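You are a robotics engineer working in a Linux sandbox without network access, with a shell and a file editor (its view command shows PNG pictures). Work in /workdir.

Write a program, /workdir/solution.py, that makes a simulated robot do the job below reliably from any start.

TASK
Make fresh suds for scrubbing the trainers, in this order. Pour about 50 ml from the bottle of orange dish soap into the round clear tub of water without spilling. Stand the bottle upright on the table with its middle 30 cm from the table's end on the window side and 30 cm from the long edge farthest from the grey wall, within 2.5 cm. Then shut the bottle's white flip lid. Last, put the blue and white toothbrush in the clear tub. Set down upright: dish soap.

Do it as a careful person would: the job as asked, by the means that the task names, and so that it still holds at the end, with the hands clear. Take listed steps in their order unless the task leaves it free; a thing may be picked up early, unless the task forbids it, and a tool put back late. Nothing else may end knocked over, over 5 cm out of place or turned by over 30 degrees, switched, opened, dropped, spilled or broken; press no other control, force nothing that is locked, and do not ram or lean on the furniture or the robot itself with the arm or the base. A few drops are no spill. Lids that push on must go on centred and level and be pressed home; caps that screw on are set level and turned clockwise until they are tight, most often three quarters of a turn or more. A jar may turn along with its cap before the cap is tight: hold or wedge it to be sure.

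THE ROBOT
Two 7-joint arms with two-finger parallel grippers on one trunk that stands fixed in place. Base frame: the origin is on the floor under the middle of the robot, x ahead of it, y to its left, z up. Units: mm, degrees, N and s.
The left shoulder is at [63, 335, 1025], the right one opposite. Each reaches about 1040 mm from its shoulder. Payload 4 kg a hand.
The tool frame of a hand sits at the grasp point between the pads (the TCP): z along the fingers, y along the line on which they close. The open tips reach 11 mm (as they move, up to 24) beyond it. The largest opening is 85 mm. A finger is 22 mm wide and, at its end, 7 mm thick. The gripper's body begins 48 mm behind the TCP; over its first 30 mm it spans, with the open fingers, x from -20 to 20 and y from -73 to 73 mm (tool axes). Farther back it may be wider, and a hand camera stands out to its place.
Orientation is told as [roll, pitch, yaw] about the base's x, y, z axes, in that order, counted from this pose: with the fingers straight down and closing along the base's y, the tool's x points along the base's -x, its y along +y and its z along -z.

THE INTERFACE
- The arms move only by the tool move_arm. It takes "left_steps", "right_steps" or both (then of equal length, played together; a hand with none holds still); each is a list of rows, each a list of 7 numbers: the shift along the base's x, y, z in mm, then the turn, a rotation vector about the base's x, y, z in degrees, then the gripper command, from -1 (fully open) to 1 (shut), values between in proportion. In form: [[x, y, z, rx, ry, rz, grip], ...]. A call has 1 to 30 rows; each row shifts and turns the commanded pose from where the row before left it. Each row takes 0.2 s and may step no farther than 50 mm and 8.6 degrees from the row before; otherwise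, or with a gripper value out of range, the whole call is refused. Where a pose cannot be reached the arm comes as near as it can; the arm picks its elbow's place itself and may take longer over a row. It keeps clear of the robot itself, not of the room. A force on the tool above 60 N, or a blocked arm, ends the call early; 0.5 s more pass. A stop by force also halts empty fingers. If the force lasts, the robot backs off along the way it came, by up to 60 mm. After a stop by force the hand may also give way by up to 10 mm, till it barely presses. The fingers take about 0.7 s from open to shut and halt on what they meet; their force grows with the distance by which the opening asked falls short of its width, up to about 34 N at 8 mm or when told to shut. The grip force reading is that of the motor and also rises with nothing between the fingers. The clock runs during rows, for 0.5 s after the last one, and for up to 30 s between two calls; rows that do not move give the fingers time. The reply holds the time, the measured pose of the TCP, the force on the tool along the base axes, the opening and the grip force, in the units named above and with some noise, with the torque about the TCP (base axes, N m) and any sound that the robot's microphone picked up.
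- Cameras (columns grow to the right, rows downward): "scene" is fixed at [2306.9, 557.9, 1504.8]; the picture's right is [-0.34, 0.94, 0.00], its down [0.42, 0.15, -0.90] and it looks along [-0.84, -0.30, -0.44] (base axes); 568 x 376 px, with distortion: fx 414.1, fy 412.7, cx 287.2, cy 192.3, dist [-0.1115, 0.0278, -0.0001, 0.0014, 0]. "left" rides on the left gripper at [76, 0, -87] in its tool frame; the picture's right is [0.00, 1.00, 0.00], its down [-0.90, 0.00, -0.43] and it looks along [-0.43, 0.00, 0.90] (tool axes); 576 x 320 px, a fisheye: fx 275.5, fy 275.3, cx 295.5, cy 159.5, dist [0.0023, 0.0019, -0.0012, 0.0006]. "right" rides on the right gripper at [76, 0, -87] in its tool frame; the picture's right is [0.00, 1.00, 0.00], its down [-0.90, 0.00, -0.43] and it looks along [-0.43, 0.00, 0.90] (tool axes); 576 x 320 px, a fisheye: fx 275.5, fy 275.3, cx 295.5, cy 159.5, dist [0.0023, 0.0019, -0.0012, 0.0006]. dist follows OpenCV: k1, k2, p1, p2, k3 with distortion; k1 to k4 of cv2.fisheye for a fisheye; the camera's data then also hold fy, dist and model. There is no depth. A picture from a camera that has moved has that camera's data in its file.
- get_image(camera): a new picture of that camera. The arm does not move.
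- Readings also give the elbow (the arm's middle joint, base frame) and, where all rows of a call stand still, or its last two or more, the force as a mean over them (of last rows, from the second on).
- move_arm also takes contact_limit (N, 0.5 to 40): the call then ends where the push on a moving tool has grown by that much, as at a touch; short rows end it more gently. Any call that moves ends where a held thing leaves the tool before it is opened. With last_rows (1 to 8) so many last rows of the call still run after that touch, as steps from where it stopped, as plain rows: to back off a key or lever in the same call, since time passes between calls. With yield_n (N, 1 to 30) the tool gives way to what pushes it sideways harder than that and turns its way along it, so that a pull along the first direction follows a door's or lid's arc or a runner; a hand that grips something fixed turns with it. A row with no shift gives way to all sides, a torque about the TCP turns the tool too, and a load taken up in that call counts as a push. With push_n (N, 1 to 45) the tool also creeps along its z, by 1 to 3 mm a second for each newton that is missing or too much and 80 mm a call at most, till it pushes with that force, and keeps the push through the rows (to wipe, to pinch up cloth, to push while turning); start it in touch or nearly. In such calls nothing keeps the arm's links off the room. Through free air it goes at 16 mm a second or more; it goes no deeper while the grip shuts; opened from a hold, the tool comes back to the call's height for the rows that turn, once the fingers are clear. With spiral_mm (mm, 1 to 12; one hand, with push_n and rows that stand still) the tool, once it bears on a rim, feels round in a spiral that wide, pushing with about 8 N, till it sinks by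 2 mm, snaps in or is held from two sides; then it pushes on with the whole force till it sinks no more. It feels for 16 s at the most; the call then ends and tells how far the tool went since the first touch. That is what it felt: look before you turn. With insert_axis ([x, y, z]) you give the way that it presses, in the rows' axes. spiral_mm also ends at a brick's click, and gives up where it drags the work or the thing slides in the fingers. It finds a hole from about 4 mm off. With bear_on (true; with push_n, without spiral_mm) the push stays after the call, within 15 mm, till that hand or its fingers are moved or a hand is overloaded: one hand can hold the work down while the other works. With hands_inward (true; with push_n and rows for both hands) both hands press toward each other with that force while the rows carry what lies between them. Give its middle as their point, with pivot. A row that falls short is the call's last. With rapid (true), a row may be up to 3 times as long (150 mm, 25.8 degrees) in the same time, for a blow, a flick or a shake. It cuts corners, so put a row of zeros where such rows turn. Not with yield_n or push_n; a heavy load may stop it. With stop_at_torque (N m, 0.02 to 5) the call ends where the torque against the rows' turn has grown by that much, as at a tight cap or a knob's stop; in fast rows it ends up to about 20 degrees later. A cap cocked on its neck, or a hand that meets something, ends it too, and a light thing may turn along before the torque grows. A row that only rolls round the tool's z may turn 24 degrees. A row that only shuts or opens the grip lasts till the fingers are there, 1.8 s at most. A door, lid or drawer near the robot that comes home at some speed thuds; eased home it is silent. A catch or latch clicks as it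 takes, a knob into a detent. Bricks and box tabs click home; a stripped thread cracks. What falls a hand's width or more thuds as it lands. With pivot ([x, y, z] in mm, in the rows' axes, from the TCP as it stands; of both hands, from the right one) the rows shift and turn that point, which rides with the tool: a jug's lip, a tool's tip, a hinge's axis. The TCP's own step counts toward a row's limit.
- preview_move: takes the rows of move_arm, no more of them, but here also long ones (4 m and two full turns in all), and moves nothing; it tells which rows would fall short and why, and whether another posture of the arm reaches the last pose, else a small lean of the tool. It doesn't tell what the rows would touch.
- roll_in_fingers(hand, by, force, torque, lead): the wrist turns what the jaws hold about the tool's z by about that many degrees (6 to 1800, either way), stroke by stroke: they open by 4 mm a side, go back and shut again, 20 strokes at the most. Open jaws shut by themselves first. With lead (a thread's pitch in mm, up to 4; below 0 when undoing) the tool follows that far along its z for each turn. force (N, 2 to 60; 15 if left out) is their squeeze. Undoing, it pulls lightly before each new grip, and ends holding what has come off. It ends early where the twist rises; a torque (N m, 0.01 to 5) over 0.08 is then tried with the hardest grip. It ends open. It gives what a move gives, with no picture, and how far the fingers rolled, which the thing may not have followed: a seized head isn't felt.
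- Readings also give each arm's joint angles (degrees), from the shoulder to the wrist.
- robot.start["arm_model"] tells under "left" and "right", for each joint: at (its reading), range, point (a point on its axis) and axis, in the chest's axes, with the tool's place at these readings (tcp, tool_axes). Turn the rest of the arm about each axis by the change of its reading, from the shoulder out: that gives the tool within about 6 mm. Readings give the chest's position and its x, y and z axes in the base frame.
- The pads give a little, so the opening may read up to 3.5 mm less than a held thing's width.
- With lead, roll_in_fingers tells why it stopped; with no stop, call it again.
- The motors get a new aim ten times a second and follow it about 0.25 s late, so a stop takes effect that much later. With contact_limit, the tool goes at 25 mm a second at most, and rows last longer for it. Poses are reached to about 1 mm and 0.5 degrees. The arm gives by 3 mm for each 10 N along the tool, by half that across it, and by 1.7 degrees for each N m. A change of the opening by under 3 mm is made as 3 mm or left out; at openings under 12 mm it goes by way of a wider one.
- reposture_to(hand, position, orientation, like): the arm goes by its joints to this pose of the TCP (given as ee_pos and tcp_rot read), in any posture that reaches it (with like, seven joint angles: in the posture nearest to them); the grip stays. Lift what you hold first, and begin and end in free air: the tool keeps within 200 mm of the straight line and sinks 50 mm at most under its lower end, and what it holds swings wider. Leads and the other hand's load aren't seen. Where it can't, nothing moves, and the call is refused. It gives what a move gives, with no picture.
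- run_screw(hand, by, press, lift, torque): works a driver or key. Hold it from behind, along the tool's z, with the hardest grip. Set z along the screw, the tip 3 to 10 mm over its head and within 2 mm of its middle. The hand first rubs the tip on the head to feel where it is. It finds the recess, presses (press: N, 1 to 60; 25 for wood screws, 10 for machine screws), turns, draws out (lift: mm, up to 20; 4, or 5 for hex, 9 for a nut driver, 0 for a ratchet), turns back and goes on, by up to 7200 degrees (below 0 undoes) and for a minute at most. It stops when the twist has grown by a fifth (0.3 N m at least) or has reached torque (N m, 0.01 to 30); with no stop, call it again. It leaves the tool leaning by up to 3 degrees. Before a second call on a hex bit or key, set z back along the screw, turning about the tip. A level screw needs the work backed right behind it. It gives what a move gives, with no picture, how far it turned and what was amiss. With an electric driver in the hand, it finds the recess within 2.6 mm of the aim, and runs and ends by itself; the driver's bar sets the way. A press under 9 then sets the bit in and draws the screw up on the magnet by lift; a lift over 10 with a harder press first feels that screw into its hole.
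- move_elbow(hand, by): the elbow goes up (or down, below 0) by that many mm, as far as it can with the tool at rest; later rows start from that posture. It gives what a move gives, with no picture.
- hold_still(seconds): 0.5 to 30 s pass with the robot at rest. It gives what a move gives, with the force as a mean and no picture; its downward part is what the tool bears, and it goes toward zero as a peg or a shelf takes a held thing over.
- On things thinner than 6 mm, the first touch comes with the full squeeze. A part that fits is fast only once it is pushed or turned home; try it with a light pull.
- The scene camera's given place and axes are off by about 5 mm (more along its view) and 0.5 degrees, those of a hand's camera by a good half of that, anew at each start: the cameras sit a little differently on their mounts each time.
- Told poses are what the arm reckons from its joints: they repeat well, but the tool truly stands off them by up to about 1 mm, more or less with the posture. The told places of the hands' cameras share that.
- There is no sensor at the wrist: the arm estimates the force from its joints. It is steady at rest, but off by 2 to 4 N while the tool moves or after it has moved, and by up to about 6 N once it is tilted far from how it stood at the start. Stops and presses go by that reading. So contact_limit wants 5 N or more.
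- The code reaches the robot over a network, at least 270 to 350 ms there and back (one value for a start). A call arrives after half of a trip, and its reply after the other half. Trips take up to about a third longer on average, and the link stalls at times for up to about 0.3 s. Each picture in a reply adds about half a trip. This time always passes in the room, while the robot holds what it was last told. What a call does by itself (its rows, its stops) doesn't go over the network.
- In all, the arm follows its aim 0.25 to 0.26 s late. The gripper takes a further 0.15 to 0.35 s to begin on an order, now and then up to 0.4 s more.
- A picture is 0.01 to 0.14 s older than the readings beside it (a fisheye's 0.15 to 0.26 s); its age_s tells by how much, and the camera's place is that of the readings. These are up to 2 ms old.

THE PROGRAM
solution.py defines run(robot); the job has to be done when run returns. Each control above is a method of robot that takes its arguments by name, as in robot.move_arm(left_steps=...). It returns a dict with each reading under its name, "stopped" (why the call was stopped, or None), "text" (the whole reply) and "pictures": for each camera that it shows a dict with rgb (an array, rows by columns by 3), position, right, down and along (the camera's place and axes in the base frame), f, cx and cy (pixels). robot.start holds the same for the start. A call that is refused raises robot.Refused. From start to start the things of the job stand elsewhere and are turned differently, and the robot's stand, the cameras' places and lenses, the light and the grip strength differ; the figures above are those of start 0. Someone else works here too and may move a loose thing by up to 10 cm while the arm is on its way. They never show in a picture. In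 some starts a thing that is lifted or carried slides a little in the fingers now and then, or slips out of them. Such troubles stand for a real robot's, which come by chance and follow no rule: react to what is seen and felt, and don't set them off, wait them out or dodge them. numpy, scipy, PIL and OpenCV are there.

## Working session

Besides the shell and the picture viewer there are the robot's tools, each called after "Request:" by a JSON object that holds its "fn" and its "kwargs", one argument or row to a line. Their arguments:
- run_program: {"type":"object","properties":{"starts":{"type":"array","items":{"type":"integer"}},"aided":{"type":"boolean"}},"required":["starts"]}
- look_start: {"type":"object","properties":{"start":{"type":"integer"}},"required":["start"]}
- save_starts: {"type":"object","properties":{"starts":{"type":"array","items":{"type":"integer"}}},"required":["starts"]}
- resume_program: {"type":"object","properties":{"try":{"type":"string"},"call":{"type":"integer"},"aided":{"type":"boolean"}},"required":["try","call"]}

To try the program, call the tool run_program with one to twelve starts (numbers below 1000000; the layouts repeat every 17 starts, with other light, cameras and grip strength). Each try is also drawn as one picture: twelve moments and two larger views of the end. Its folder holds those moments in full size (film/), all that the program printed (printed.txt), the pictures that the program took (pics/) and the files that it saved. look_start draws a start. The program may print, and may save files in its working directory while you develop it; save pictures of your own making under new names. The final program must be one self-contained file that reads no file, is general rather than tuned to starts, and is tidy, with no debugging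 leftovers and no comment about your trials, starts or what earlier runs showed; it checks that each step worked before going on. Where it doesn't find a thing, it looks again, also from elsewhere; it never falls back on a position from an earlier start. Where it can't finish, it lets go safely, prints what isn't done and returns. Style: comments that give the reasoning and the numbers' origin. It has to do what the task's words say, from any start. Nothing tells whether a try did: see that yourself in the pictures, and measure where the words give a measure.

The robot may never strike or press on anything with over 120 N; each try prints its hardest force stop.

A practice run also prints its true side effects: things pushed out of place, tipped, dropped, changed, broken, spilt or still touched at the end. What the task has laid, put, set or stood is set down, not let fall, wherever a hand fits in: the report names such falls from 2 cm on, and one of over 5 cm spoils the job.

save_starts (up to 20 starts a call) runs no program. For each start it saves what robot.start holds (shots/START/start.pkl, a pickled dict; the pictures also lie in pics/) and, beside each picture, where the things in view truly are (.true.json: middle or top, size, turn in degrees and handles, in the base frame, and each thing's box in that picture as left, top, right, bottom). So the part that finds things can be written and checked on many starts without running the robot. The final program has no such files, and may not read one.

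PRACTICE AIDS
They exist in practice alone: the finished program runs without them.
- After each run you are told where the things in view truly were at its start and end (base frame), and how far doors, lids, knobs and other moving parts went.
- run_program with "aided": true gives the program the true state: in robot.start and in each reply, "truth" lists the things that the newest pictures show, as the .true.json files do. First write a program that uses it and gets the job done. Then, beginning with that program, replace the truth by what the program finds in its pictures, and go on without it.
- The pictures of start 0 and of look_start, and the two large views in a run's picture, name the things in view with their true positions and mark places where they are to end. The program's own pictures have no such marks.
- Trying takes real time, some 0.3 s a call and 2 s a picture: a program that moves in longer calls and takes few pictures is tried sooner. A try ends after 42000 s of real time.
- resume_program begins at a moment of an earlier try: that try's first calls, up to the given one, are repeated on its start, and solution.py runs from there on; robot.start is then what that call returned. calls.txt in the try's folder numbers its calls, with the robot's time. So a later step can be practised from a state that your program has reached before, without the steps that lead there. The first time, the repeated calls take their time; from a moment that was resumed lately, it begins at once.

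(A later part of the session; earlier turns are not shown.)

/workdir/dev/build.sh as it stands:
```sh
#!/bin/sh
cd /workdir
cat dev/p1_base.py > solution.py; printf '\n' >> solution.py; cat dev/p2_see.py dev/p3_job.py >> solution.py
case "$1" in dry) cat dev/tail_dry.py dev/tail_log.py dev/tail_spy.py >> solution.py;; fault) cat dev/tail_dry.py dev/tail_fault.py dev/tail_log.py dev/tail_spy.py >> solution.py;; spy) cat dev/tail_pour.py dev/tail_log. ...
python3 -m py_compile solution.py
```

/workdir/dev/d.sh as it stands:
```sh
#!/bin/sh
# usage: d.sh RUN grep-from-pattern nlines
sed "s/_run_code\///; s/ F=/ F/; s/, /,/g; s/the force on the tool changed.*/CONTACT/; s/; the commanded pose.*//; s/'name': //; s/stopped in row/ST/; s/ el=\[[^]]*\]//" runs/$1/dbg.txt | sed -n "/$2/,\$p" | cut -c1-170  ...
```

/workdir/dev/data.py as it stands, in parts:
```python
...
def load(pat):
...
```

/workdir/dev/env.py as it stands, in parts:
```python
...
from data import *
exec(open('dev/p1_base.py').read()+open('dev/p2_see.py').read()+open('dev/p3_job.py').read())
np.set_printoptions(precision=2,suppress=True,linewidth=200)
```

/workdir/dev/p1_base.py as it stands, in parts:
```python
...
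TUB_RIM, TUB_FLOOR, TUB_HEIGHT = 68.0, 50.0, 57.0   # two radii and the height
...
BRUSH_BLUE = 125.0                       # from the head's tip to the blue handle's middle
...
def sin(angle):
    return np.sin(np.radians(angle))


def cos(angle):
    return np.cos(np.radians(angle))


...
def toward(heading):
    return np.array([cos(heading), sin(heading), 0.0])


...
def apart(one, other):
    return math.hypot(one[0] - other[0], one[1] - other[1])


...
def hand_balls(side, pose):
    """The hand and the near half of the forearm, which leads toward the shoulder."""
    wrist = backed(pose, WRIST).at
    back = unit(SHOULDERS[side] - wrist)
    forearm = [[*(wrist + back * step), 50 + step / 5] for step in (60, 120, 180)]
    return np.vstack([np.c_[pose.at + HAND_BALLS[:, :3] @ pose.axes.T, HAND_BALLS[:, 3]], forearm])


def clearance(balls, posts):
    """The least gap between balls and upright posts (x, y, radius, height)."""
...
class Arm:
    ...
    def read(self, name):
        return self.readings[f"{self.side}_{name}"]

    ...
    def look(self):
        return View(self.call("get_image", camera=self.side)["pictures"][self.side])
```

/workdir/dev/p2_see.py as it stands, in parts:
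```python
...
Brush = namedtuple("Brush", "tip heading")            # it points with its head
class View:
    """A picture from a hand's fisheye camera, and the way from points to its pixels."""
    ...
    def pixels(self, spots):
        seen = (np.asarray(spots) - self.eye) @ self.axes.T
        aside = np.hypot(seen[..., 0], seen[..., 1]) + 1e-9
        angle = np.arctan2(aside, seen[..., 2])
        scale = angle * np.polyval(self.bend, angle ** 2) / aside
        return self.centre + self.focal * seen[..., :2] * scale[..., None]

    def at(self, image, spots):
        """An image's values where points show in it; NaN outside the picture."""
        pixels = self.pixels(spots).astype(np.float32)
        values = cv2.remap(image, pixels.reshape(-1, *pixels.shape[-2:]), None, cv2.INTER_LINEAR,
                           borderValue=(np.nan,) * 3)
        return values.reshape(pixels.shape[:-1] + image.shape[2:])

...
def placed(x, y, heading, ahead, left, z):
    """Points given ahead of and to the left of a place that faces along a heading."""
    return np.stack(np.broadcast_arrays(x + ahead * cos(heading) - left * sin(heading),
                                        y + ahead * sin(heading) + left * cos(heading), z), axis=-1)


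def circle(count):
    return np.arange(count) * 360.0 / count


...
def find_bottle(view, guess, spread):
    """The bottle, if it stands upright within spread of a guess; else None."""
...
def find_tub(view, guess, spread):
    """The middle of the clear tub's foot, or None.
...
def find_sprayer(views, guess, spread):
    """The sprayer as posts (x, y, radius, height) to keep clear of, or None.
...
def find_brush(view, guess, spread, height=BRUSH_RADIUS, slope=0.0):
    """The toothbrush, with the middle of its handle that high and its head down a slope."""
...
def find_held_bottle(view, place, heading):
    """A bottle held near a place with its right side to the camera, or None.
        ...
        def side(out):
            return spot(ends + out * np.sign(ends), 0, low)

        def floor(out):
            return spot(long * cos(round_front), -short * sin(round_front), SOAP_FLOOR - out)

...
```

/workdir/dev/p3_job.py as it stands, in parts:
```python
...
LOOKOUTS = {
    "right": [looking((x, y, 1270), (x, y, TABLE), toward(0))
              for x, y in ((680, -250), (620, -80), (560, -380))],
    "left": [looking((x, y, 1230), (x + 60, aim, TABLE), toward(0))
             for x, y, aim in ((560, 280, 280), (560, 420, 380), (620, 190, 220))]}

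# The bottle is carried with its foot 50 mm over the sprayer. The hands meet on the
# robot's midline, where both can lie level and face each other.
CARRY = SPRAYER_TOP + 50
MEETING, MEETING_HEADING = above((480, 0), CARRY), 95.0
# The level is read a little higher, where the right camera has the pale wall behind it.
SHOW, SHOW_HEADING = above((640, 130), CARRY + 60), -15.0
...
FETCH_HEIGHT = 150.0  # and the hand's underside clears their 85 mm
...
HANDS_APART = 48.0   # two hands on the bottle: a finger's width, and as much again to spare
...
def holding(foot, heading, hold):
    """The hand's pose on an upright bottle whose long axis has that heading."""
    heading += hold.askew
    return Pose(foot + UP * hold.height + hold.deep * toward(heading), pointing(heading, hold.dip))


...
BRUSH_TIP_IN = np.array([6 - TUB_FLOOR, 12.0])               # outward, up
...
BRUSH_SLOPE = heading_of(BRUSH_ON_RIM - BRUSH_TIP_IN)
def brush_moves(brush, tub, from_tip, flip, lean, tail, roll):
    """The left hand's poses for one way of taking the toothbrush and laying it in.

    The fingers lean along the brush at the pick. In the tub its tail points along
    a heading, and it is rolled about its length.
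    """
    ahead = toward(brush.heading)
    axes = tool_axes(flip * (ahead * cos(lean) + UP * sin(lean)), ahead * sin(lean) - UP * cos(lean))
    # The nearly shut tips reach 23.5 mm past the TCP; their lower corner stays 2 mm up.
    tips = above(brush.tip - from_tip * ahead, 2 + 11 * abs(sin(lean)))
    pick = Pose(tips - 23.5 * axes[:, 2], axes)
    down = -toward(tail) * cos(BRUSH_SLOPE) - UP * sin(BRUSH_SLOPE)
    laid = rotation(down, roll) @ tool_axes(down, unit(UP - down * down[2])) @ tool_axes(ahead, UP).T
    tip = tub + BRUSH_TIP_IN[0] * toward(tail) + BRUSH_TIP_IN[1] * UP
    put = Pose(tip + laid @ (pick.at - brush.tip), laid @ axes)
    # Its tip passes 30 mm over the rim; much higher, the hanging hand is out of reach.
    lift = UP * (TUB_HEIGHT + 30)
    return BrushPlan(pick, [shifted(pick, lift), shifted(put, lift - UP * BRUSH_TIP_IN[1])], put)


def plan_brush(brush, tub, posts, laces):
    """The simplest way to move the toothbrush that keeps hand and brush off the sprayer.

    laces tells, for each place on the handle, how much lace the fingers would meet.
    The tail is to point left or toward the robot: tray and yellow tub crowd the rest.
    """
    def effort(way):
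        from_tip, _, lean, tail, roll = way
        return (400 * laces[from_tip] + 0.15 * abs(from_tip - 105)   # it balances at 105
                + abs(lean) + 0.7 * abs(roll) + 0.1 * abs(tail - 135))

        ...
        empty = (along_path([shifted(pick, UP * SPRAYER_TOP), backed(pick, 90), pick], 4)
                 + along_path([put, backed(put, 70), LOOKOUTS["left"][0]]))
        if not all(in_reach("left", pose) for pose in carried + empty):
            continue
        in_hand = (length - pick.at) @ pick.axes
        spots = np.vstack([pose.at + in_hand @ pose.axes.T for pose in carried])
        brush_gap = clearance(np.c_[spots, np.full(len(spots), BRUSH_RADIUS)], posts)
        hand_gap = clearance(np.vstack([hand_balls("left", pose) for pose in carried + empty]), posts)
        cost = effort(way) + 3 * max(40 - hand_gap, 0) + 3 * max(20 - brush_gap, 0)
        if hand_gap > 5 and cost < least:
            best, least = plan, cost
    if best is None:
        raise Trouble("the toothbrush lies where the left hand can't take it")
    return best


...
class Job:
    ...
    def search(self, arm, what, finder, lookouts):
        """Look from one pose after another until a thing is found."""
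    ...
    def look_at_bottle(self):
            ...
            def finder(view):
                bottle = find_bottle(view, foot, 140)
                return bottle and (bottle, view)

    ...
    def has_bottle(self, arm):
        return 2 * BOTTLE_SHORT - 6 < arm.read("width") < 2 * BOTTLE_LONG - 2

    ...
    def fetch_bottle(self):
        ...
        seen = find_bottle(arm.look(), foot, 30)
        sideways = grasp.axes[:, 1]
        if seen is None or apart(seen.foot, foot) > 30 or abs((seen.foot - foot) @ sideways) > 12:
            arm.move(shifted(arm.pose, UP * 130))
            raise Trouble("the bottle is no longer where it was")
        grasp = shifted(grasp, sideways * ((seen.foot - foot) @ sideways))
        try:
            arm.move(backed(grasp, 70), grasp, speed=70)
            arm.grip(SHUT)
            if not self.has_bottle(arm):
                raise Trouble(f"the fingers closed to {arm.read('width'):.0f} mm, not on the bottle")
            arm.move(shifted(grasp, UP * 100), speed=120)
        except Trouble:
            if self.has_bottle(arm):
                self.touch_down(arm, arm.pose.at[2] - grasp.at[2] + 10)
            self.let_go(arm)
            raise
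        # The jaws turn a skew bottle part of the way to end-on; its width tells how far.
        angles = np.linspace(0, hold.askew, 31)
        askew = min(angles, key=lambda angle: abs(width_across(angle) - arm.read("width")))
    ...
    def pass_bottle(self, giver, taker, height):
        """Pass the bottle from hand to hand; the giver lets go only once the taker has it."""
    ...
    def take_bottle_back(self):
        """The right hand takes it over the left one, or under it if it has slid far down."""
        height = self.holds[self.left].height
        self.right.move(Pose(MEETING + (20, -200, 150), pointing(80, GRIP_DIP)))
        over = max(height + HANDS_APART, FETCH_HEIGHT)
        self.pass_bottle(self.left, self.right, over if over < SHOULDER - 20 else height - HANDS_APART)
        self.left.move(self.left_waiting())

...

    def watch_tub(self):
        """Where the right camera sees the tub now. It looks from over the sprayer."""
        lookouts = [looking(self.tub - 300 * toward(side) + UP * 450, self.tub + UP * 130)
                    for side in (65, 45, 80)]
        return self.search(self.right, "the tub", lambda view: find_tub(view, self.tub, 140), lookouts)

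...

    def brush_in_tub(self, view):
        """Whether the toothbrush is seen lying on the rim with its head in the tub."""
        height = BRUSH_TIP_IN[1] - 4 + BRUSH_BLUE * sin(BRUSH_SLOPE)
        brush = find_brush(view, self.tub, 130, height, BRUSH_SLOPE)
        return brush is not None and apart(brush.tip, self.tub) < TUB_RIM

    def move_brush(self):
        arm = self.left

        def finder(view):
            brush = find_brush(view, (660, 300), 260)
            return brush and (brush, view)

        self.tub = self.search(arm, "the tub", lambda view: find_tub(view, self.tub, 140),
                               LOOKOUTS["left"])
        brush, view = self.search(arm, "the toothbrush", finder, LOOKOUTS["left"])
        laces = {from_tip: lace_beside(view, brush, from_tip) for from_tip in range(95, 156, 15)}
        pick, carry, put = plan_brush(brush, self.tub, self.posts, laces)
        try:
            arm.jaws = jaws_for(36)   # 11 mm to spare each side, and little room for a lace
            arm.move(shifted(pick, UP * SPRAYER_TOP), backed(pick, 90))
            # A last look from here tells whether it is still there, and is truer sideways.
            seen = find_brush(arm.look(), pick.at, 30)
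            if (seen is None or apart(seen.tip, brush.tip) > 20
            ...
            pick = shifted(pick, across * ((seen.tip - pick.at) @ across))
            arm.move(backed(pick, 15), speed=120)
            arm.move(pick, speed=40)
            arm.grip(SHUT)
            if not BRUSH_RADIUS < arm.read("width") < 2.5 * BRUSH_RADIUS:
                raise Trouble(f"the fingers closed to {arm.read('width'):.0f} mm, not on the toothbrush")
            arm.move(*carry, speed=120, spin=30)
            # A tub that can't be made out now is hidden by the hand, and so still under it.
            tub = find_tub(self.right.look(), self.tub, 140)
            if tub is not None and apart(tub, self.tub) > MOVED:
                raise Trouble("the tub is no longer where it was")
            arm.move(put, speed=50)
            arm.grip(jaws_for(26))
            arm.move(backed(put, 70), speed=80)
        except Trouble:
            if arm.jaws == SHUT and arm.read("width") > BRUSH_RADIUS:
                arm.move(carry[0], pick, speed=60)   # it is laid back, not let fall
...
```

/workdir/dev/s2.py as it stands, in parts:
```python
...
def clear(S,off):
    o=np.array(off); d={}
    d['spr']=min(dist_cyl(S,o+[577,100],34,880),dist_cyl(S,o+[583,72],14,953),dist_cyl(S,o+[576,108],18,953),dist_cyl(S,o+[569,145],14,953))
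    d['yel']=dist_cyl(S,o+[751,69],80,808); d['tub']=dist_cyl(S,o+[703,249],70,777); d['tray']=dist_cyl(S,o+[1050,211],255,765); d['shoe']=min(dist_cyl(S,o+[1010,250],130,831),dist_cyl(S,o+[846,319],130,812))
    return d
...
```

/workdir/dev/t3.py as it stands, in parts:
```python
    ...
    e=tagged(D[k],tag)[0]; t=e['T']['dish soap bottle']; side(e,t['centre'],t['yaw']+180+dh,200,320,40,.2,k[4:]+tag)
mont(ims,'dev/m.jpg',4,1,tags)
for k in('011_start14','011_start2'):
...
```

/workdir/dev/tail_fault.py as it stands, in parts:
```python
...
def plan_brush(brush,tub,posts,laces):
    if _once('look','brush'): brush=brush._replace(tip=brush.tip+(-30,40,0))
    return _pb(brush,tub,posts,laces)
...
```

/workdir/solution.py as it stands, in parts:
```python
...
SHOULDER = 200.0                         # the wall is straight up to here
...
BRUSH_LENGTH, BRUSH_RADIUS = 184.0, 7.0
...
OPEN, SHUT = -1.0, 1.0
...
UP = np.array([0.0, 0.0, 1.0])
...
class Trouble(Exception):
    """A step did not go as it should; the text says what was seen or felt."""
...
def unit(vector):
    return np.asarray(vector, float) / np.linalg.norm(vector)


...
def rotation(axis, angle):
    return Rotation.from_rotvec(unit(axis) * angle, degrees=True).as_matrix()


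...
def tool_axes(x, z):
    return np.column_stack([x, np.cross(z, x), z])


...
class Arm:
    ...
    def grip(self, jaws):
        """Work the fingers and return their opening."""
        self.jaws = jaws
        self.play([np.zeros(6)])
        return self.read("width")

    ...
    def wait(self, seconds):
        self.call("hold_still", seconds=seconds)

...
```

```bash
cd /workdir && sh dev/d.sh 017_start8 put_brush 30; sh dev/d.sh 017_start5 put_brush 50
```

```text
#82 [339] t=195.8 put_brush/reposture reposture_to left p=[542.4,279.6,1116.0] F[-0.5,0.7,1.9]  w=85.2 q=[11,2,2,101,7,46,-12]  
#83 [340] t=196.8 put_brush/reposture/move 1 left p=[541.9,279.7,1115.7] F[-1.0,0.2,1.3]  w=85.2 q=[11,2,2,101,6,46,-12]  
#84 [343] t=200.1 watch_tub/_se/search/move 12 right p=[601.5,-27.0,1067.9] F[-1.4,1.6,-0.5]  w=85.2 q=[-38,61,-85,105,50,10,13]  
#85 [344] PIC 20 right put_brush/watch_tub/_se/search/look
   > find_tub [704.3 196.8 720. ] fit [0.55]
#86 [346] PIC 21 left retry/move_brush/_se/search/look
   > find_tub [701.7 192.8 720. ] fit [0.57]
#87 [348] PIC 22 left retry/move_brush/_se/search/look
   > find_brush Brush(tip=([649.6,411.9,727. ]),heading=35.1328656896132) fit [0.65,0.76,0.76,0.54]
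   > plan_brush (([559.6,348.6,745.5]),([713.7,237.3,797.7]),([ 0., 0.,-1.]),([ 0.1, 0.4,-0.9]),{95: 0.0,110: 0.0,125: 0.03125,140: 0.10416666666666667,155: 0.19097222222
#88 [353] t=207.1 put_brush/retry/move_brush/move 15 left p=[559.7,349.5,835.7] F[-0.4,0.9,-0.1]  w=36.5 q=[3,39,8,93,-7,48,-27]  
#89 [354] PIC 23 left put_brush/retry/move_brush/look
   > find_brush Brush(tip=([653.9,418.5,727. ]),heading=36.97933663024439) fit [0.79,0.8,0.8,0.6]
#90 [357] t=210.0 put_brush/retry/move_brush/move 6 left p=[559.8,348.3,760.3] F[-0.6,0.3,0.6]  w=36.5 q=[2,46,7,95,-8,39,-26]  
#91 [358] t=211.2 put_brush/retry/move_brush/move 2 left p=[560.4,347.9,745.7] F[-0.9,-0.7,0.7]  w=36.5 q=[2,48,7,95,-8,38,-26]  
#92 [361] t=212.7 put_brush/retry/move_brush/grip 1 left p=[560.3,347.8,745.9] F[-0.8,-0.6,0.6] [-0.89,-0.84,0.62] w=12.5 q=[2,48,7,95,-8,38,-26]  
#93 [374] t=219.6 put_brush/retry/move_brush/move 30 left p=[706.9,242.5,870.5] F[-1.0,-0.6,-1.0]  w=12.5 q=[16,59,-9,49,34,79,69]  
#94 [376] t=220.8 put_brush/retry/move_brush/move 2 left p=[713.3,238.1,873.1] F[-2.4,0.0,-1.5]  w=12.5 q=[16,59,-10,49,35,79,74]  
#95 [377] PIC 24 right put_brush/retry/move_brush/look
   > find_tub [704.4 196.5 720. ] fit [0.49]
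#96 [383] t=224.4 put_brush/retry/move_brush/move 10 left p=[713.1,237.3,797.7] F[-0.8,-0.6,1.6]  w=12.5 q=[17,64,-9,53,36,70,69]  
#97 [386] t=225.9 put_brush/retry/move_brush/grip 1 left p=[713.0,237.2,797.7] F[-1.2,-0.9,1.4] [-1.09,-0.79,1.45] w=25.9 q=[17,64,-8,53,36,70,69]  
#98 [390] t=228.4 put_brush/retry/move_brush/move 7 left p=[705.6,206.7,860.9] F[-0.5,-0.6,-2.5]  w=25.9 q=[20,60,-9,48,35,79,72]  
#99 [394] t=232.8 put_brush/retry/move_brush/move 18 left p=[542.0,280.6,1114.9] F[-1.2,-0.1,-1.8]  w=25.9 q=[7,2,-2,101,7,46,-12]  
#100 [396] t=234.7 put_brush/retry/move_brush/grip 1 left p=[542.1,280.5,1114.9] F[-1.2,0.0,-1.8] [-1.13,-0.17,-1.73] w=85.2 q=[7,2,-2,101,7,46,-12]  
#101 [397] PIC 25 left retry/move_brush/_se/search/look
   > find_brush Brush(tip=([689. ,137.9,728. ]),heading=-103.08885997239925) fit [0.64,0.81,0.81,0.49]
#102 [401] t=238.8 look_at_bottle/_se/search/move 12 right p=[632.0,-234.5,1010.6] F[1.3,2.3,-1.5]  w=85.2 q=[27,20,8,125,-44,-28,26]  
#103 [402] PIC 26 right _l/look_at_bottle/_se/search/look
   > find_bottle Bottle(foot=([ 794.4,-248.8, 720. ]),heading=40.55622928354036,level=99.16324682911305) fit [0.84,0.73]
#70 [280] t=170.6 put_brush/reposture reposture_to left p=[541.7,280.1,1116.8] F[-1.3,1.3,0.1]  w=85.2 q=[26,1,18,101,6,46,-11]  
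#71 [281] t=171.6 put_brush/reposture/move 1 left p=[542.8,279.7,1114.6] F[-1.1,0.8,-0.3]  w=85.2 q=[26,2,18,101,5,46,-11]  
#72 [284] t=174.8 watch_tub/_se/search/move 11 right p=[642.9,22.5,1068.2] F[2.1,-0.7,-3.3]  w=84.8 q=[-28,61,-80,95,44,10,18]  
#73 [285] PIC 16 right put_brush/watch_tub/_se/search/look
   > find_tub [747.  246.9 720. ] fit [0.65]
#74 [287] PIC 17 left retry/move_brush/_se/search/look
   > find_tub [751.1 251.1 720. ] fit [0.73]
FAULT tub None
#75 [288] PIC 18 left retry/move_brush/_se/search/look
   > find_brush Brush(tip=([602.1,379.6,727. ]),heading=75.98150343929878) fit [0.66,0.8,0.8,0.53]
   > plan_brush (([575.4,272.8,745.5]),([689.1,345.6,797.7]),([ 0., 0.,-1.]),([-0.1, 0.4,-0.9]),{95: 0.0,110: 0.0,125: 0.013888888888888888,140: 0.0798611111111111,155: 0
#76 [293] t=181.4 put_brush/retry/move_brush/move 19 left p=[575.1,273.6,835.8] F[-0.7,0.3,0.1]  w=36.0 q=[20,42,23,89,-19,53,-66]  
#77 [295] PIC 19 left put_brush/retry/move_brush/look
   > find_brush Brush(tip=([595.6,383. ,727. ]),heading=77.1911947926251) fit [0.7,0.83,0.83,0.57]
#78 [298] t=184.2 put_brush/retry/move_brush/move 6 left p=[570.5,273.3,760.7] F[-0.6,0.2,-1.5]  w=36.0 q=[18,48,20,93,-23,43,-64]  
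#79 [299] t=185.4 put_brush/retry/move_brush/move 2 left p=[572.0,274.2,745.3] F[-1.1,0.5,-0.4]  w=36.0 q=[18,50,20,93,-23,41,-63]  
#80 [302] t=187.0 put_brush/retry/move_brush/grip 1 left p=[571.4,273.6,745.4] F[-0.9,0.3,-1.1] [-0.9,0.24,-1.15] w=12.0 q=[18,50,20,93,-23,41,-63]  
#81 [313] t=192.5 put_brush/retry/move_brush/move 30 left p=[646.0,317.9,856.7] F[-1.9,1.0,-1.0]  w=0.0 q=[10,59,6,47,7,88,9] ST 24 (left hand): the held thing left the t
#82 [316] t=194.1 put_brush/retry/move_brush/grip 1 left p=[646.0,317.7,856.6] F[-1.3,1.3,-1.3] [-1.3,1.27,-1.29] w=36.0 q=[10,59,6,47,7,88,9]  
#83 [318] t=196.5 put_brush/retry/move_brush/move 8 left p=[645.6,318.0,979.4] F[-1.3,-0.4,-1.1]  w=36.0 q=[9,56,7,32,7,107,12]  
#84 [321] t=199.3 put_brush/retry/move_brush/move 9 left p=[542.0,279.7,1116.1] F[-0.6,1.2,-1.6]  w=36.0 q=[13,2,5,101,6,46,-11]  
#85 [323] t=201.1 put_brush/retry/move_brush/grip 1 left p=[542.2,279.8,1115.9] F[-0.7,1.2,-1.6] [-0.74,1.23,-1.55] w=85.2 q=[13,2,5,100,6,46,-11]  
#86 [324] PIC 20 left retry/move_brush/_se/search/look
   > find_tub [751.2 250.4 720. ] fit [0.73]
#87 [326] PIC 21 left retry/move_brush/_se/search/look
   > find_brush Brush(tip=([705.7,291.3,727. ]),heading=0.5065957559367714) fit [0.74,0.8,0.8,0.7]
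   > plan_brush (([595.7,290.4,745.5]),([763.1,295. ,797.7]),([ 0., 0.,-1.]),([ 0.1, 0.4,-0.9]),{95: 0.0,110: 0.0,125: 0.0,140: 0.0,155: 0.2569444444444444}) fit []
#88 [330] t=205.9 put_brush/retry/move_brush/move 13 left p=[595.9,290.9,835.7] F[-1.8,0.7,-1.2]  w=36.0 q=[7,43,5,84,-4,53,-2]  
#89 [331] PIC 22 left put_brush/retry/move_brush/look
   > find_brush Brush(tip=([707.6,291.9,727. ]),heading=0.599915866771075) fit [0.75,0.86,0.87,0.62]
#90 [334] t=208.7 put_brush/retry/move_brush/move 6 left p=[595.9,290.9,760.8] F[-1.5,-0.5,-0.8]  w=36.0 q=[7,50,4,87,-4,44,-1]  
#91 [335] t=209.9 put_brush/retry/move_brush/move 2 left p=[595.3,290.7,745.3] F[-0.6,0.6,-0.3]  w=36.0 q=[6,51,4,87,-5,42,-1]  
#92 [338] t=211.3 put_brush/retry/move_brush/grip 1 left p=[595.3,290.7,745.5] F[-0.5,0.5,-0.2] [-0.62,0.57,-0.21] w=12.0 q=[6,51,4,87,-5,42,-1]  
#93 [349] t=217.3 put_brush/retry/move_brush/move 26 left p=[763.0,295.6,872.1] F[-2.3,0.3,0.5]  w=12.0 q=[13,65,-4,36,31,81,85]  
#94 [350] PIC 23 right put_brush/retry/move_brush/look
   > find_tub [751.8 242.9 720. ] fit [0.53]
#95 [356] t=220.8 put_brush/retry/move_brush/move 10 left p=[763.1,294.6,798.4] F[-2.3,0.5,2.0]  w=12.0 q=[13,68,-3,41,31,73,81]  
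#96 [359] t=222.2 put_brush/retry/move_brush/grip 1 left p=[762.9,294.2,798.0] F[-2.1,0.4,0.9] [-1.95,0.45,1.09] w=25.6 q=[13,68,-3,41,31,73,81]  
#97 [362] t=224.5 put_brush/retry/move_brush/move 7 left p=[755.7,264.4,860.5] F[-2.2,0.7,1.0]  w=25.6 q=[16,65,-4,37,30,80,82]  
#98 [367] t=229.1 put_brush/retry/move_brush/move 18 left p=[541.1,281.1,1116.4] F[-1.7,1.6,-0.9]  w=25.6 q=[12,2,3,101,6,46,-12]  
#99 [369] t=230.9 put_brush/retry/move_brush/grip 1 left p=[541.1,280.9,1116.4] F[-1.7,1.8,-0.9] [-1.69,1.7,-0.94] w=85.2 q=[12,2,3,101,6,46,-12]  
#100 [370] PIC 24 left retry/move_brush/_se/search/look
   > find_brush Brush(tip=([746.7,200. ,728. ]),heading=-102.20928948074531) fit [0.78,0.81,0.81,0.52]
#101 [374] t=234.7 look_at_bottle/_se/search/move 11 right p=[673.5,-191.6,1011.2] F[-0.2,1.4,-0.6]  w=84.8 q=[37,25,20,117,-39,-21,20]  
#102 [375] PIC 25 right _l/look_at_bottle/_se/search/look
   > find_bottle Bottle(foot=([ 836.1,-194.4, 720. ]),heading=43.817446649098436,level=117.45431601809902) fit [0.83,0.77]
#103 [379] t=238.6 put_brush/move 6 right p=[622.6,-191.3,1141.2] F[1.4,1.1,-2.6]  w=84.8 q=[68,8,48,112,-110,-16,94]  
```

```bash
cd /workdir && cp dev/p3_job.py dev/p3_job.bak5 && python3 - <<'E'
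p='dev/p3_job.py'; s=open(p).read()
old=s[s.index("    def brush_in_tub(self, view):"):s.index("        brush, view = self.search(arm, \"the toothbrush\", finder")]
new='''    def brush_in_tub(self, view):
        """Whether the toothbrush is seen leaning on the rim, its neck over the tub's floor."""
        height = BRUSH_TIP_IN[1] - 4 + BRUSH_BLUE * sin(BRUSH_SLOPE)
        brush = find_brush(view, self.tub, 130, height, BRUSH_SLOPE)
        return (brush is not None
                and apart(brush.tip - TUB_FLOOR * toward(brush.heading), self.tub) < 0.7 * TUB_FLOOR)

    def move_brush(self):
        arm = self.left

        def finder(view):
            brush = find_brush(view, (660, 300), 260)
            return brush and (brush, view)

        self.tub = self.search(arm, "the tub", lambda view: find_tub(view, self.tub, 140),
                               LOOKOUTS["left"])
        if self.brush_in_tub(arm.look()):   # it may have slipped in on the go before
            return
'''
s=s.replace(old,new)
old=s[s.index("        cost = effort(way) + 3 * max(40 - hand_gap, 0)"):s.index("            best, least = plan, cost")]
new='''        # The balls stand for wide open fingers; at the pick they are 25 mm narrower a side.
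        tub_gap = 25 + clearance(hand_balls("left", pick), [(*tub[:2], TUB_RIM, TUB_HEIGHT)])
        cost = effort(way) + 3 * (max(40 - hand_gap, 0) + max(20 - brush_gap, 0) + max(20 - tub_gap, 0))
        if min(hand_gap, tub_gap) > 5 and cost < least:
'''
s=s.replace(old,new)
open(p,'w').write(s)
E
cat dev/t6.py | head -40; cat dev/env.py; cat dev/data.py | head -40
```

```text
exec(open('dev/env.py').read())
_bf=best_fit; FITS=[]
def best_fit(*a,**k):
    r=_bf(*a,**k); FITS.append(round(r[1],2)); return r
pat=sys.argv[1]
for name,L in load(pat).items():
    for i,e in enumerate(L):
        if e['cam']!='left' or 'blue toothbrush' not in e['T'] or e['tag']=='start': continue
        tb=e['T']['blue toothbrush']; c=np.array(tb['centre']); v=View(e['pic'])
        if v.axes[2,2]>-0.6: continue
        FITS.clear(); t=time.time()
        intub=c[2]>745
        if intub: b=find_brush(v,np.array(e['T']['clear water tub']['centre']),130,BRUSH_TIP_IN[1]-4+BRUSH_BLUE*sin(BRUSH_SLOPE),BRUSH_SLOPE)
        elif v.eye[2]<1100: b=find_brush(v,c,30)
        else: b=find_brush(v,(660,300),260)
        h=tb.get('turn') or tb.get('turn_deg') or tb.get('turned') or [x for k,x in tb.items() if 'turn' in k or 'yaw' in k][0]
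        if b is None: print(name,i,'NONE',FITS,intub); continue
        mid=b.tip-92*toward(b.heading)*(cos(BRUSH_SLOPE) if intub else 1)
        d=mid-c
        print(name,i,'tub' if intub else '', int(v.eye[2]),'along %.1f side %.1f head %.1f'%(d@toward(h),d@toward(h+90),wrap(b.heading-h)),FITS,'%.1fs'%(time.time()-t))
import sys,time; sys.path.insert(0,'dev')
from data import *
exec(open('dev/p1_base.py').read()+open('dev/p2_see.py').read()+open('dev/p3_job.py').read())
np.set_printoptions(precision=2,suppress=True,linewidth=200)
import pickle,glob,json,sys,numpy as np,cv2
sys.path.insert(0,'dev')
from mont import mont
def things(t):
    t=t or []
    return {x['name']:x for x in (t['things'] if isinstance(t,dict) else t)}
def load(pat):
    out={}
    for d in sorted(glob.glob('runs/'+pat)):
        try: L=pickle.load(open(d+'/log.pkl','rb'))
        except Exception: continue
        T={}
        for e in L:
            T={**T,**things(e['truth'])}; e['T']=T
        out[d[5:]]=L
    return out
def tagged(L,*tags): return [e for e in L if e['tag'] in tags]
def offset(L):
    for e in L:
        if 'clear water tub' in e['T']: return np.array(e['T']['clear water tub']['centre'][:2])-[703,249]
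def shots():
    out={}
    for s in [0,1,2,3,4,5,6,8,9,10,11,12,13,14,15,16]:
        T={}
        for f in glob.glob(f'shots/{s}/pics/*.true.json'): T.update(things(json.load(open(f))))
        out[s]=(pickle.load(open(f'shots/{s}/start.pkl','rb'))['pictures'],T)
    return out
```

```bash
cd /workdir && cat > dev/t7.py <<'E'
exec(open('dev/env.py').read())
from multiprocessing import Pool
H=BRUSH_TIP_IN[1]-4+BRUSH_BLUE*sin(BRUSH_SLOPE)
jobs=[]
for name,L in load('01[2-7]*').items():
    for i,e in enumerate(L):
        if e['cam']!='left' or 'blue toothbrush' not in e['T'] or e['tag']=='start': continue
        v=View(e['pic'])
        if v.axes[2,2]>-0.6 or v.eye[2]<1100: continue
        jobs.append((name,i,e))
def f(j):
    name,i,e=j; v=View(e['pic']); c=np.array(e['T']['blue toothbrush']['centre']); tub=np.array(e['T']['clear water tub']['centre'])
    b=find_brush(v,tub,130,H,BRUSH_SLOPE)
    return name,i,bool(c[2]>745 and apart(c,tub)<60),None if b is None else apart(b.tip-TUB_FLOOR*toward(b.heading),tub)
if __name__=='__main__':
    R=Pool(4).map(f,jobs)
    print('in tub',sorted(round(r[3]) if r[3] is not None else 999 for r in R if r[2]))
    print('outside',sorted(round(r[3]) if r[3] is not None else 999 for r in R if not r[2])[:25],len(R))
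E
time python3 dev/t7.py
cat > dev/t8.py <<'E'
exec(open('dev/env.py').read())
import re
for f in sorted(glob.glob('runs/01[2-7]*/dbg.txt')):
    T=open(f).read()
    num=lambda s:[float(x) for x in re.findall(r'-?\d+\.?\d*',s)]
    tub=br=None
    m=re.search(r'> find_sprayer (\[.*?\]) fit',T); posts=np.array(num(m.group(1))).reshape(-1,4).tolist()
    for l in T.splitlines():
        if '> find_tub [' in l: tub=np.array(num(l)[:3])
        if '> find_brush Brush' in l: v=num(l); br=Brush(np.array(v[:3]),v[3])
        if '> plan_brush' in l:
            v=num(l); laces=dict(zip(map(int,v[12:22:2]),v[13:22:2]))
            try: p=plan_brush(br,tub,posts,laces)
            except Trouble as e: print(f,e); continue
            g=25+clearance(hand_balls('left',p.pick),[(*tub[:2],TUB_RIM,TUB_HEIGHT)])
            d=np.linalg.norm(p.pick.at-v[:3])
            if g<35 or d>1: print(f[5:-8],'tubgap %.0f'%g,'changed %.0f'%d)
E
time python3 dev/t8.py
```

```text
in tub [1, 1, 1, 2, 2, 3, 3, 4, 4, 4, 4, 5, 5, 5, 5, 5, 5, 5, 5, 6, 6, 6, 6, 6, 7, 7, 7, 7, 8, 8, 9, 10, 10, 10, 14]
outside [110, 112, 113, 117, 117, 122, 122, 122, 122, 122, 123, 123, 123, 123, 123, 123, 123, 124, 124, 124, 125, 125, 125, 125, 125] 201
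013_start31 tubgap 32 changed 0
015_start31 tubgap 34 changed 0
017_start2 tubgap 49 changed 36
017_start5 tubgap 76 changed 15
real	0m28.766s
user	0m52.525s
sys	0m1.893s

real	0m34.787s
user	0m34.848s
sys	0m0.063s
```

```bash
cd /workdir && sh dev/build.sh && (python3 -m pyflakes solution.py 2>&1 | head); awk 'length>100{print FILENAME":"FNR": "length": "$0}' dev/p1_base.py dev/p2_see.py dev/p3_job.py; python3 - <<'E'
import ast,re,collections
s=open('solution.py').read(); t=ast.parse(s)
names=collections.Counter(re.findall(r'[A-Za-z_]\w*',s))
defs=[]
for n in ast.walk(t):
    if isinstance(n,(ast.FunctionDef,ast.ClassDef)): defs.append(n.name)
    if isinstance(n,ast.Name) and isinstance(n.ctx,ast.Store): defs.append(n.id)
    if isinstance(n,ast.Attribute) and isinstance(n.ctx,ast.Store): defs.append(n.attr)
    if isinstance(n,ast.alias): defs.append(n.asname or n.name)
    if isinstance(n,ast.arg): defs.append(n.arg)
print('unused',[d for d in set(defs) if names[d]<2])
print([l for l in s.splitlines() if re.search(r'\b(trial|start|run|runs|tried|earlier|practice|debug)\b',l) and ('#' in l or '"""' in l or l[:1].isalpha())])
E
```

```text
python3.13: No module named pyflakes
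dev/p2_see.py:280: 101:             return placed(*place[:2], heading, ahead + along * cos(lean) + height * sin(lean), aside,
dev/p3_job.py:125: 101:     axes = tool_axes(flip * (ahead * cos(lean) + UP * sin(lean)), ahead * sin(lean) - UP * cos(lean))
dev/p3_job.py:130: 101:     laid = rotation(down, roll) @ tool_axes(down, unit(UP - down * down[2])) @ tool_axes(ahead, UP).T
dev/p3_job.py:169: 102:         hand_gap = clearance(np.vstack([hand_balls("left", pose) for pose in carried + empty]), posts)
dev/p3_job.py:172: 104:         cost = effort(way) + 3 * (max(40 - hand_gap, 0) + max(20 - brush_gap, 0) + max(20 - tub_gap, 0))
dev/p3_job.py:220: 103:         self.bottle = self.search(right, "the bottle", lambda view: find_bottle(view, (700, -80), 300),
dev/p3_job.py:289: 101:                 raise Trouble(f"the fingers closed to {arm.read('width'):.0f} mm, not on the bottle")
dev/p3_job.py:329: 103:         self.pass_bottle(self.left, self.right, over if over < SHOULDER - 20 else height - HANDS_APART)
dev/p3_job.py:371: 105:         moves = [partial(left.move, holding(SHOW, SHOW_HEADING, hold)), partial(right.move, lookouts[0])]
dev/p3_job.py:377: 106:                                         lambda view: find_held_bottle(view, SHOW, SHOW_HEADING), lookouts)
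dev/p3_job.py:386: 103:         return self.search(self.right, "the tub", lambda view: find_tub(view, self.tub, 140), lookouts)
dev/p3_job.py:505: 101:                 and apart(brush.tip - TUB_FLOOR * toward(brush.heading), self.tub) < 0.7 * TUB_FLOOR)
dev/p3_job.py:535: 105:                 raise Trouble(f"the fingers closed to {arm.read('width'):.0f} mm, not on the toothbrush")
unused []
["Every place comes from this run's pictures; only the sizes of the things and of", '# --- How the soap runs', '    sinking = ONSET_PER_MM * amount / ML_PER_MM / 2   # the onset grows as the soap runs out', '                left.move(halfway, tip(70), spin=25)   # nothing runs before 85', '        # quarters of the dose, which leaves room for soap that runs a third faster.', '            level = self.measure(settle=8)   # the film has to run off the wall first', '        # The tips start 36 mm behind the lid and meet it 28 mm from its hinge. They end', 'def run(robot):']
```

```bash
cd /workdir && ls runs | head -12; ls runs/007*/ ; head -c 3500 runs/007*/printed.txt; ls dev | tr '\n' ' '
```

```text
002_start1
003_start12
004_start1
005_start1
006_start12
007_start12
008_start3
009_start3
010_start3
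011_start0
011_start1
011_start14
calls.txt
dbg.txt
film
film.png
log.pkl
pics
printed.txt
solution.py
all_left.jpg all_right.jpg all_scene.jpg big_left.png big_right.png big_scene.png build.sh c1.py c2.py d.sh data.py e1.py e2.py e3.py e4.py e5.py env.py k1.py lib.py lv.py lv2.py m.jpg mont.py p1_base.py p2_see.py p3_job.bak5 p3_job.py r1.py r2.py r3.py s1.py s2.py t0.py t1.py t2.py t3.py t4.py t5.py t6.py t7.py t8.py tab.py tail_dry.py tail_fault.py tail_log.py tail_pour.py tail_spy.py v1.py v2.py 
```

```bash
cd /workdir && cut -c1-210 runs/007_start12/dbg.txt | grep -v "^#" | head -70; python3 - <<'E'
import pickle
L=pickle.load(open('runs/007_start12/log.pkl','rb'))
print([(i,e['tag'],e['cam']) for i,e in enumerate(L)])
E
```

```text
W up 84.0 -4.03 0.24
   truth dish soap bottle {'centre': [796.0, 86.0, 1050.0], 'yaw': -125.0, 'tilt': 0}
moved 93.1 89.33066542176681
W 89 94.4 -3.57 89.33
W 89 95.8 -3.56 89.33
W 89 97.1 -3.54 89.33
W 89 98.4 -3.54 89.33
W 89 99.7 -3.52 89.33
W 89 101.0 -3.54 89.33
   truth dish soap bottle {'centre': [813.0, 74.0, 948.0], 'yaw': -125.0, 'tilt': 90}
   truth dish soap flip lid {'centre': [682.0, 139.0, 955.0], 'axis': [0.15, 0.2, 0.97], 'pivot': [700.0, 131.0, 954.0], 'now': 88.1}
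back 102.9
W up 136.3 -3.96 0.1
   truth dish soap bottle {'centre': [796.0, 86.0, 1050.0], 'yaw': -125.0, 'tilt': 0}
moved 145.8 94.19641795175146
W 94 147.1 -3.45 94.2
W 94 148.5 -3.17 94.2
W 94 149.8 -2.95 94.2
W 94 151.1 -2.8 94.2
W 94 152.4 -2.68 94.2
W 94 153.7 -2.58 94.2
W 94 155.1 -2.58 94.2
W 94 156.4 -2.59 94.2
   truth dish soap bottle {'centre': [813.0, 75.0, 951.0], 'yaw': -126.0, 'tilt': 94}
   truth dish soap flip lid {'centre': [683.0, 139.0, 945.0], 'axis': [0.08, 0.25, 0.96], 'pivot': [700.0, 132.0, 946.0], 'now': 88.1}
back 158.3
W up 191.7 -2.52 0.1
   truth dish soap bottle {'centre': [796.0, 86.0, 1048.0], 'yaw': -125.0, 'tilt': 0}
moved 201.1 99.43811814651484
W 99 202.4 -3.11 99.44
W 99 203.7 -2.73 99.44
W 99 205.0 -2.49 99.44
W 99 206.4 -2.31 99.44
W 99 207.7 -2.2 99.44
W 99 209.0 -2.14 99.44
W 99 210.3 -2.15 99.44
W 99 211.6 -2.14 99.44
   truth dish soap bottle {'centre': [812.0, 74.0, 952.0], 'yaw': -127.0, 'tilt': 100}
   truth dish soap flip lid {'centre': [683.0, 138.0, 934.0], 'axis': [0.01, 0.3, 0.95], 'pivot': [700.0, 131.0, 936.0], 'now': 88.1}
back 213.8
W up 247.1 -2.56 0.22
   truth dish soap bottle {'centre': [796.0, 86.0, 1048.0], 'yaw': -125.0, 'tilt': 0}
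[(0, 'level', 'left'), (1, 'end89', 'left'), (2, 'level', 'left'), (3, 'end94', 'left'), (4, 'level', 'left'), (5, 'end99', 'left'), (6, 'level', 'left')]
```

```bash
cd /workdir && cat > dev/t9.py <<'E'
exec(open('dev/env.py').read())
L=load('007*')['007_start12']
ims=[]
for i in (0,2,4,6):
    e=L[i]; v=View(e['pic']); b=e['T']['dish soap bottle']; c=np.array(b['centre']); foot=c-[0,0,123.5]
    # orange along the bottle's axis, by height
    hs=np.arange(-5,140,1.0)
    print(i,foot,v.eye)
    img=np.array(e['pic']['rgb']).copy()
    img=cv2.resize(img,None,fx=3,fy=3,interpolation=cv2.INTER_CUBIC)
    for h in range(0,130,10):
        a=circle(60); P=placed(foot[0],foot[1],b['yaw'],40.7*cos(a),25.7*sin(a),foot[2]+h)
        px=v.pixels(P)*3+1; k=px[:,0].argmin()
        cv2.circle(img,tuple(px[k].astype(int).tolist()),2,(255,0,0),-1); cv2.putText(img,str(h),(int(px[k,0])-40,int(px[k,1])+4),0,0.45,(255,0,0),1)
    cx,cy=(v.pixels(foot+[0,0,60])*3).astype(int)
    ims.append(img[max(cy-260,0):max(cy-260,0)+520,cx-200:cx+200])
cv2.imwrite('dev/m.jpg',np.hstack(ims)[...,::-1])
E
python3 dev/t9.py
```

```text
0 [796.   86.  926.5] [ 589.5  228.  1100.9]
2 [796.   86.  926.5] [ 589.2  229.5 1099.9]
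4 [796.   86.  924.5] [ 589.4  228.8 1099.3]
6 [796.   86.  924.5] [ 589.9  228.9 1099.9]
```

View /workdir/dev/m.jpg

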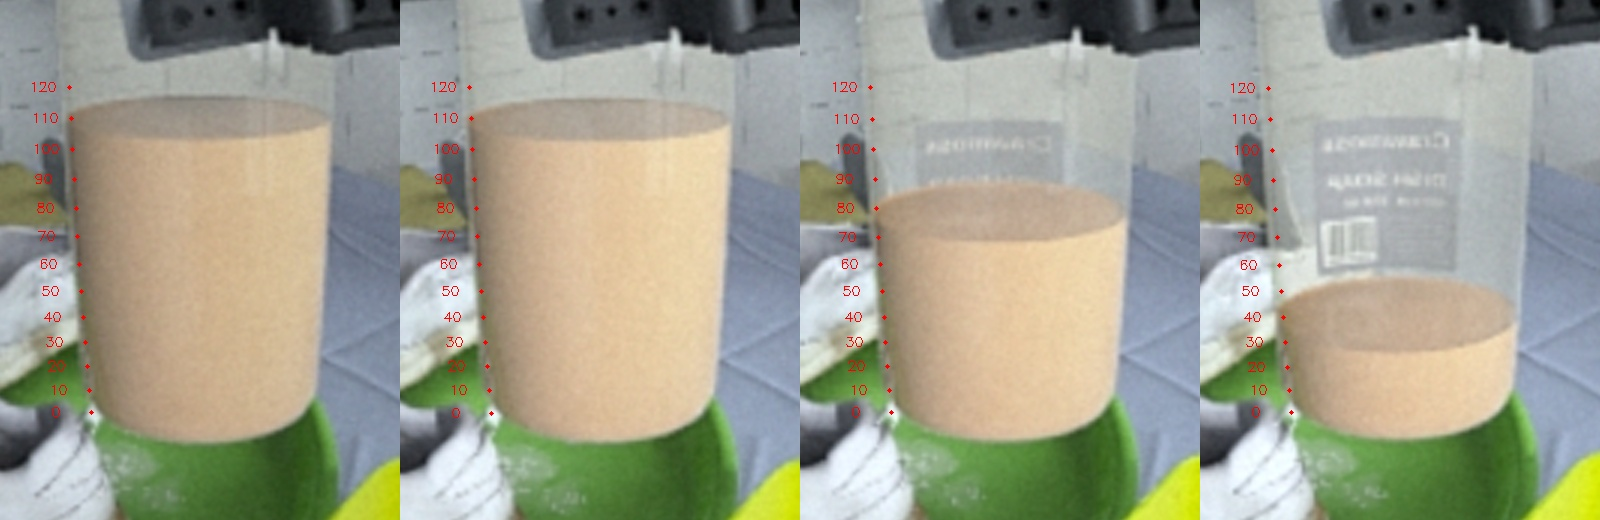

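```bash
cd /workdir && python3 - <<'E'
def sub(p,pairs):
    s=open(p).read()
    for a,b in pairs:
        assert s.count(a)==1,(p,a,s.count(a))
        s=s.replace(a,b)
    open(p,'w').write(s)
sub('dev/p2_see.py',[
("""            return placed(*place[:2], heading, ahead + along * cos(lean) + height * sin(lean), aside,
                          place[2] + up + height * cos(lean) - along * sin(lean))
""","""            return placed(*place[:2], heading, ahead + along * cos(lean) + height * sin(lean),
                          aside, place[2] + up + height * cos(lean) - along * sin(lean))
"""),
])
sub('dev/p3_job.py',[
("""             for x, y, aim in ((560, 280, 280), (560, 420, 380), (620, 190, 220))]}
""","""             for x, y, aim in ((560, 280, 280), (560, 420, 380), (620, 190, 220))]}
# The squares of the table that are searched, each as its middle and half its side.
# Together they cover what the hands can reach.
RIGHT_PART, MIDDLE_PART, LEFT_PART = ((700, -80), 300), ((660, 110), 260), ((690, 280), 280)
STRAY = 140.0   # a thing once found is sought this far round: it may have been moved 100 mm
"""),
("""    ahead = toward(brush.heading)
    axes = tool_axes(flip * (ahead * cos(lean) + UP * sin(lean)), ahead * sin(lean) - UP * cos(lean))
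""","""    ahead = toward(brush.heading)
    axes = tool_axes(flip * (ahead * cos(lean) + UP * sin(lean)),
                     ahead * sin(lean) - UP * cos(lean))
"""),
("""    laid = rotation(down, roll) @ tool_axes(down, unit(UP - down * down[2])) @ tool_axes(ahead, UP).T
""","""    sloped = tool_axes(down, unit(UP - down * down[2])) @ tool_axes(ahead, UP).T
    laid = rotation(down, roll) @ sloped
"""),
("""        hand_gap = clearance(np.vstack([hand_balls("left", pose) for pose in carried + empty]), posts)
""","""        hand_gap = min(clearance(hand_balls("left", pose), posts) for pose in carried + empty)
"""),
("""        cost = effort(way) + 3 * (max(40 - hand_gap, 0) + max(20 - brush_gap, 0) + max(20 - tub_gap, 0))
""","""        tight = max(40 - hand_gap, 0) + max(20 - brush_gap, 0) + max(20 - tub_gap, 0)
        cost = effort(way) + 3 * tight
"""),
('''    """The simplest way to move the toothbrush that keeps hand and brush off the sprayer.
''','''    """The simplest way to move the toothbrush that keeps clear of the sprayer and the tub.
'''),
("""        self.bottle = self.search(right, "the bottle", lambda view: find_bottle(view, (700, -80), 300),
                                  LOOKOUTS["right"])
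        self.tub = self.search(left, "the tub", lambda view: find_tub(view, (720, 260), 260),
                               LOOKOUTS["left"])
        for poses in zip(LOOKOUTS["right"], LOOKOUTS["left"]):
            views = [self.search(arm, "the table", lambda view: view, [pose])
                     for arm, pose in zip((right, left), poses)]
            self.posts = find_sprayer(views, (660, 110), 260) or []
""","""        self.bottle = self.search(right, "the bottle", lambda view: find_bottle(view, *RIGHT_PART),
                                  LOOKOUTS["right"])
        self.tub = self.search(left, "the tub", lambda view: find_tub(view, *LEFT_PART),
                               LOOKOUTS["left"])
        # A sprayer that shows from none of the lookouts is not in the hands' way.
        for poses in zip(LOOKOUTS["right"], LOOKOUTS["left"]):
            views = [self.search(arm, "the table", lambda view: view, [pose])
                     for arm, pose in zip((right, left), poses)]
            self.posts = find_sprayer(views, *MIDDLE_PART) or []
"""),
("find_bottle(view, foot, 140)","find_bottle(view, foot, STRAY)"),
("""            arm.grip(SHUT)
            if not self.has_bottle(arm):
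                raise Trouble(f"the fingers closed to {arm.read('width'):.0f} mm, not on the bottle")
""","""            width = arm.grip(SHUT)
            if not self.has_bottle(arm):
                raise Trouble(f"the fingers closed to {width:.0f} mm, not on the bottle")
"""),
("""        over = max(height + HANDS_APART, FETCH_HEIGHT)
        self.pass_bottle(self.left, self.right, over if over < SHOULDER - 20 else height - HANDS_APART)
""","""        over, under = max(height + HANDS_APART, FETCH_HEIGHT), height - HANDS_APART
        self.pass_bottle(self.left, self.right, over if over < SHOULDER - 20 else under)
"""),
("""        moves = [partial(left.move, holding(SHOW, SHOW_HEADING, hold)), partial(right.move, lookouts[0])]
        # Whichever hand is in the middle makes room first.
        for move in moves if left.pose.at[1] < SHOW[1] else moves[::-1]:
            move()
        left.wait(settle)
        foot, lean, level = self.search(right, "the soap's level",
                                        lambda view: find_held_bottle(view, SHOW, SHOW_HEADING), lookouts)
""","""        moves = [(left, holding(SHOW, SHOW_HEADING, hold)), (right, lookouts[0])]
        # Whichever hand is in the middle makes room first.
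        for arm, pose in moves if left.pose.at[1] < SHOW[1] else moves[::-1]:
            arm.move(pose)
        left.wait(settle)
        finder = partial(find_held_bottle, place=SHOW, heading=SHOW_HEADING)
        foot, lean, level = self.search(right, "the soap's level", finder, lookouts)
"""),
("""        return self.search(self.right, "the tub", lambda view: find_tub(view, self.tub, 140), lookouts)
""","""        return self.search(self.right, "the tub", self.tub_in, lookouts)
"""),
("""    def watch_tub(self):
""","""    def tub_in(self, view):
        return find_tub(view, self.tub, STRAY)

    def watch_tub(self):
"""),
("""        return (brush is not None
                and apart(brush.tip - TUB_FLOOR * toward(brush.heading), self.tub) < 0.7 * TUB_FLOOR)
""","""        if brush is None:
            return False
        neck = brush.tip - TUB_FLOOR * toward(brush.heading)
        return apart(neck, self.tub) < 0.7 * TUB_FLOOR
"""),
("find_brush(view, (660, 300), 260)","find_brush(view, *LEFT_PART)"),
("""        self.tub = self.search(arm, "the tub", lambda view: find_tub(view, self.tub, 140),
                               LOOKOUTS["left"])
        if self""","""        self.tub = self.search(arm, "the tub", self.tub_in, LOOKOUTS["left"])
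        if self"""),
("""            arm.grip(SHUT)
            if not BRUSH_RADIUS < arm.read("width") < 2.5 * BRUSH_RADIUS:
                raise Trouble(f"the fingers closed to {arm.read('width'):.0f} mm, not on the toothbrush")
""","""            width = arm.grip(SHUT)
            if not BRUSH_RADIUS < width < 2.5 * BRUSH_RADIUS:
                raise Trouble(f"the fingers closed to {width:.0f} mm, not on the toothbrush")
"""),
("tub = find_tub(self.right.look(), self.tub, 140)","tub = self.tub_in(self.right.look())"),
])
E
sh dev/build.sh; awk 'length>100{print FILENAME":"FNR": "length}' solution.py; wc -l solution.py
cat > dev/t10.py <<'E'
exec(open('dev/env.py').read())
from multiprocessing import Pool
_bf=best_fit; FITS=[]
def best_fit(*a,**k):
    r=_bf(*a,**k); FITS.append(round(r[1],2)); return r
jobs=[]
for name,L in load('01[2-7]*').items():
    seen=set()
    for i,e in enumerate(L):
        if e['cam']!='left' or e['tag']=='start': continue
        v=View(e['pic'])
        if v.axes[2,2]>-0.6 or v.eye[2]<1100: continue
        k='survey' if 'survey' in e['tag'] else 'brush'
        if k in seen or 'clear water tub' not in e['T']: continue
        seen.add(k); jobs.append((name,i,k,e))
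def f(j):
    name,i,k,e=j; v=View(e['pic']); FITS.clear()
    if k=='survey':
        t=find_tub(v,*LEFT_PART); return k,name,(999 if t is None else apart(t,e['T']['clear water tub']['centre'])),FITS[-1]
    b=find_brush(v,*LEFT_PART); tb=e['T']['blue toothbrush']
    return k,name,(999 if b is None else apart(b.tip-92*toward(b.heading),tb['centre'])),max(FITS[-2:])
if __name__=='__main__':
    R=Pool(4).map(f,jobs)
    for k in ('survey','brush'): print(k,sorted(round(r[2]) for r in R if r[0]==k),min(r[3] for r in R if r[0]==k))
E
python3 dev/t10.py
```

```text
1205 solution.py
survey [1, 1, 1, 1, 1, 2, 2, 2, 2, 2, 3, 3, 3, 3, 3, 3, 3, 3, 4, 4, 4, 4, 4, 4, 4, 4, 4, 4, 4, 4, 5, 5, 5, 5, 5, 6, 8, 8] 0.57
brush [2, 2, 2, 2, 2, 2, 2, 2, 3, 3, 3, 3, 3, 3, 3, 3, 3, 3, 3, 4, 4, 4, 4, 4, 4, 4, 5, 5, 5, 5, 5, 5, 6, 7, 7, 8] 0.7
```

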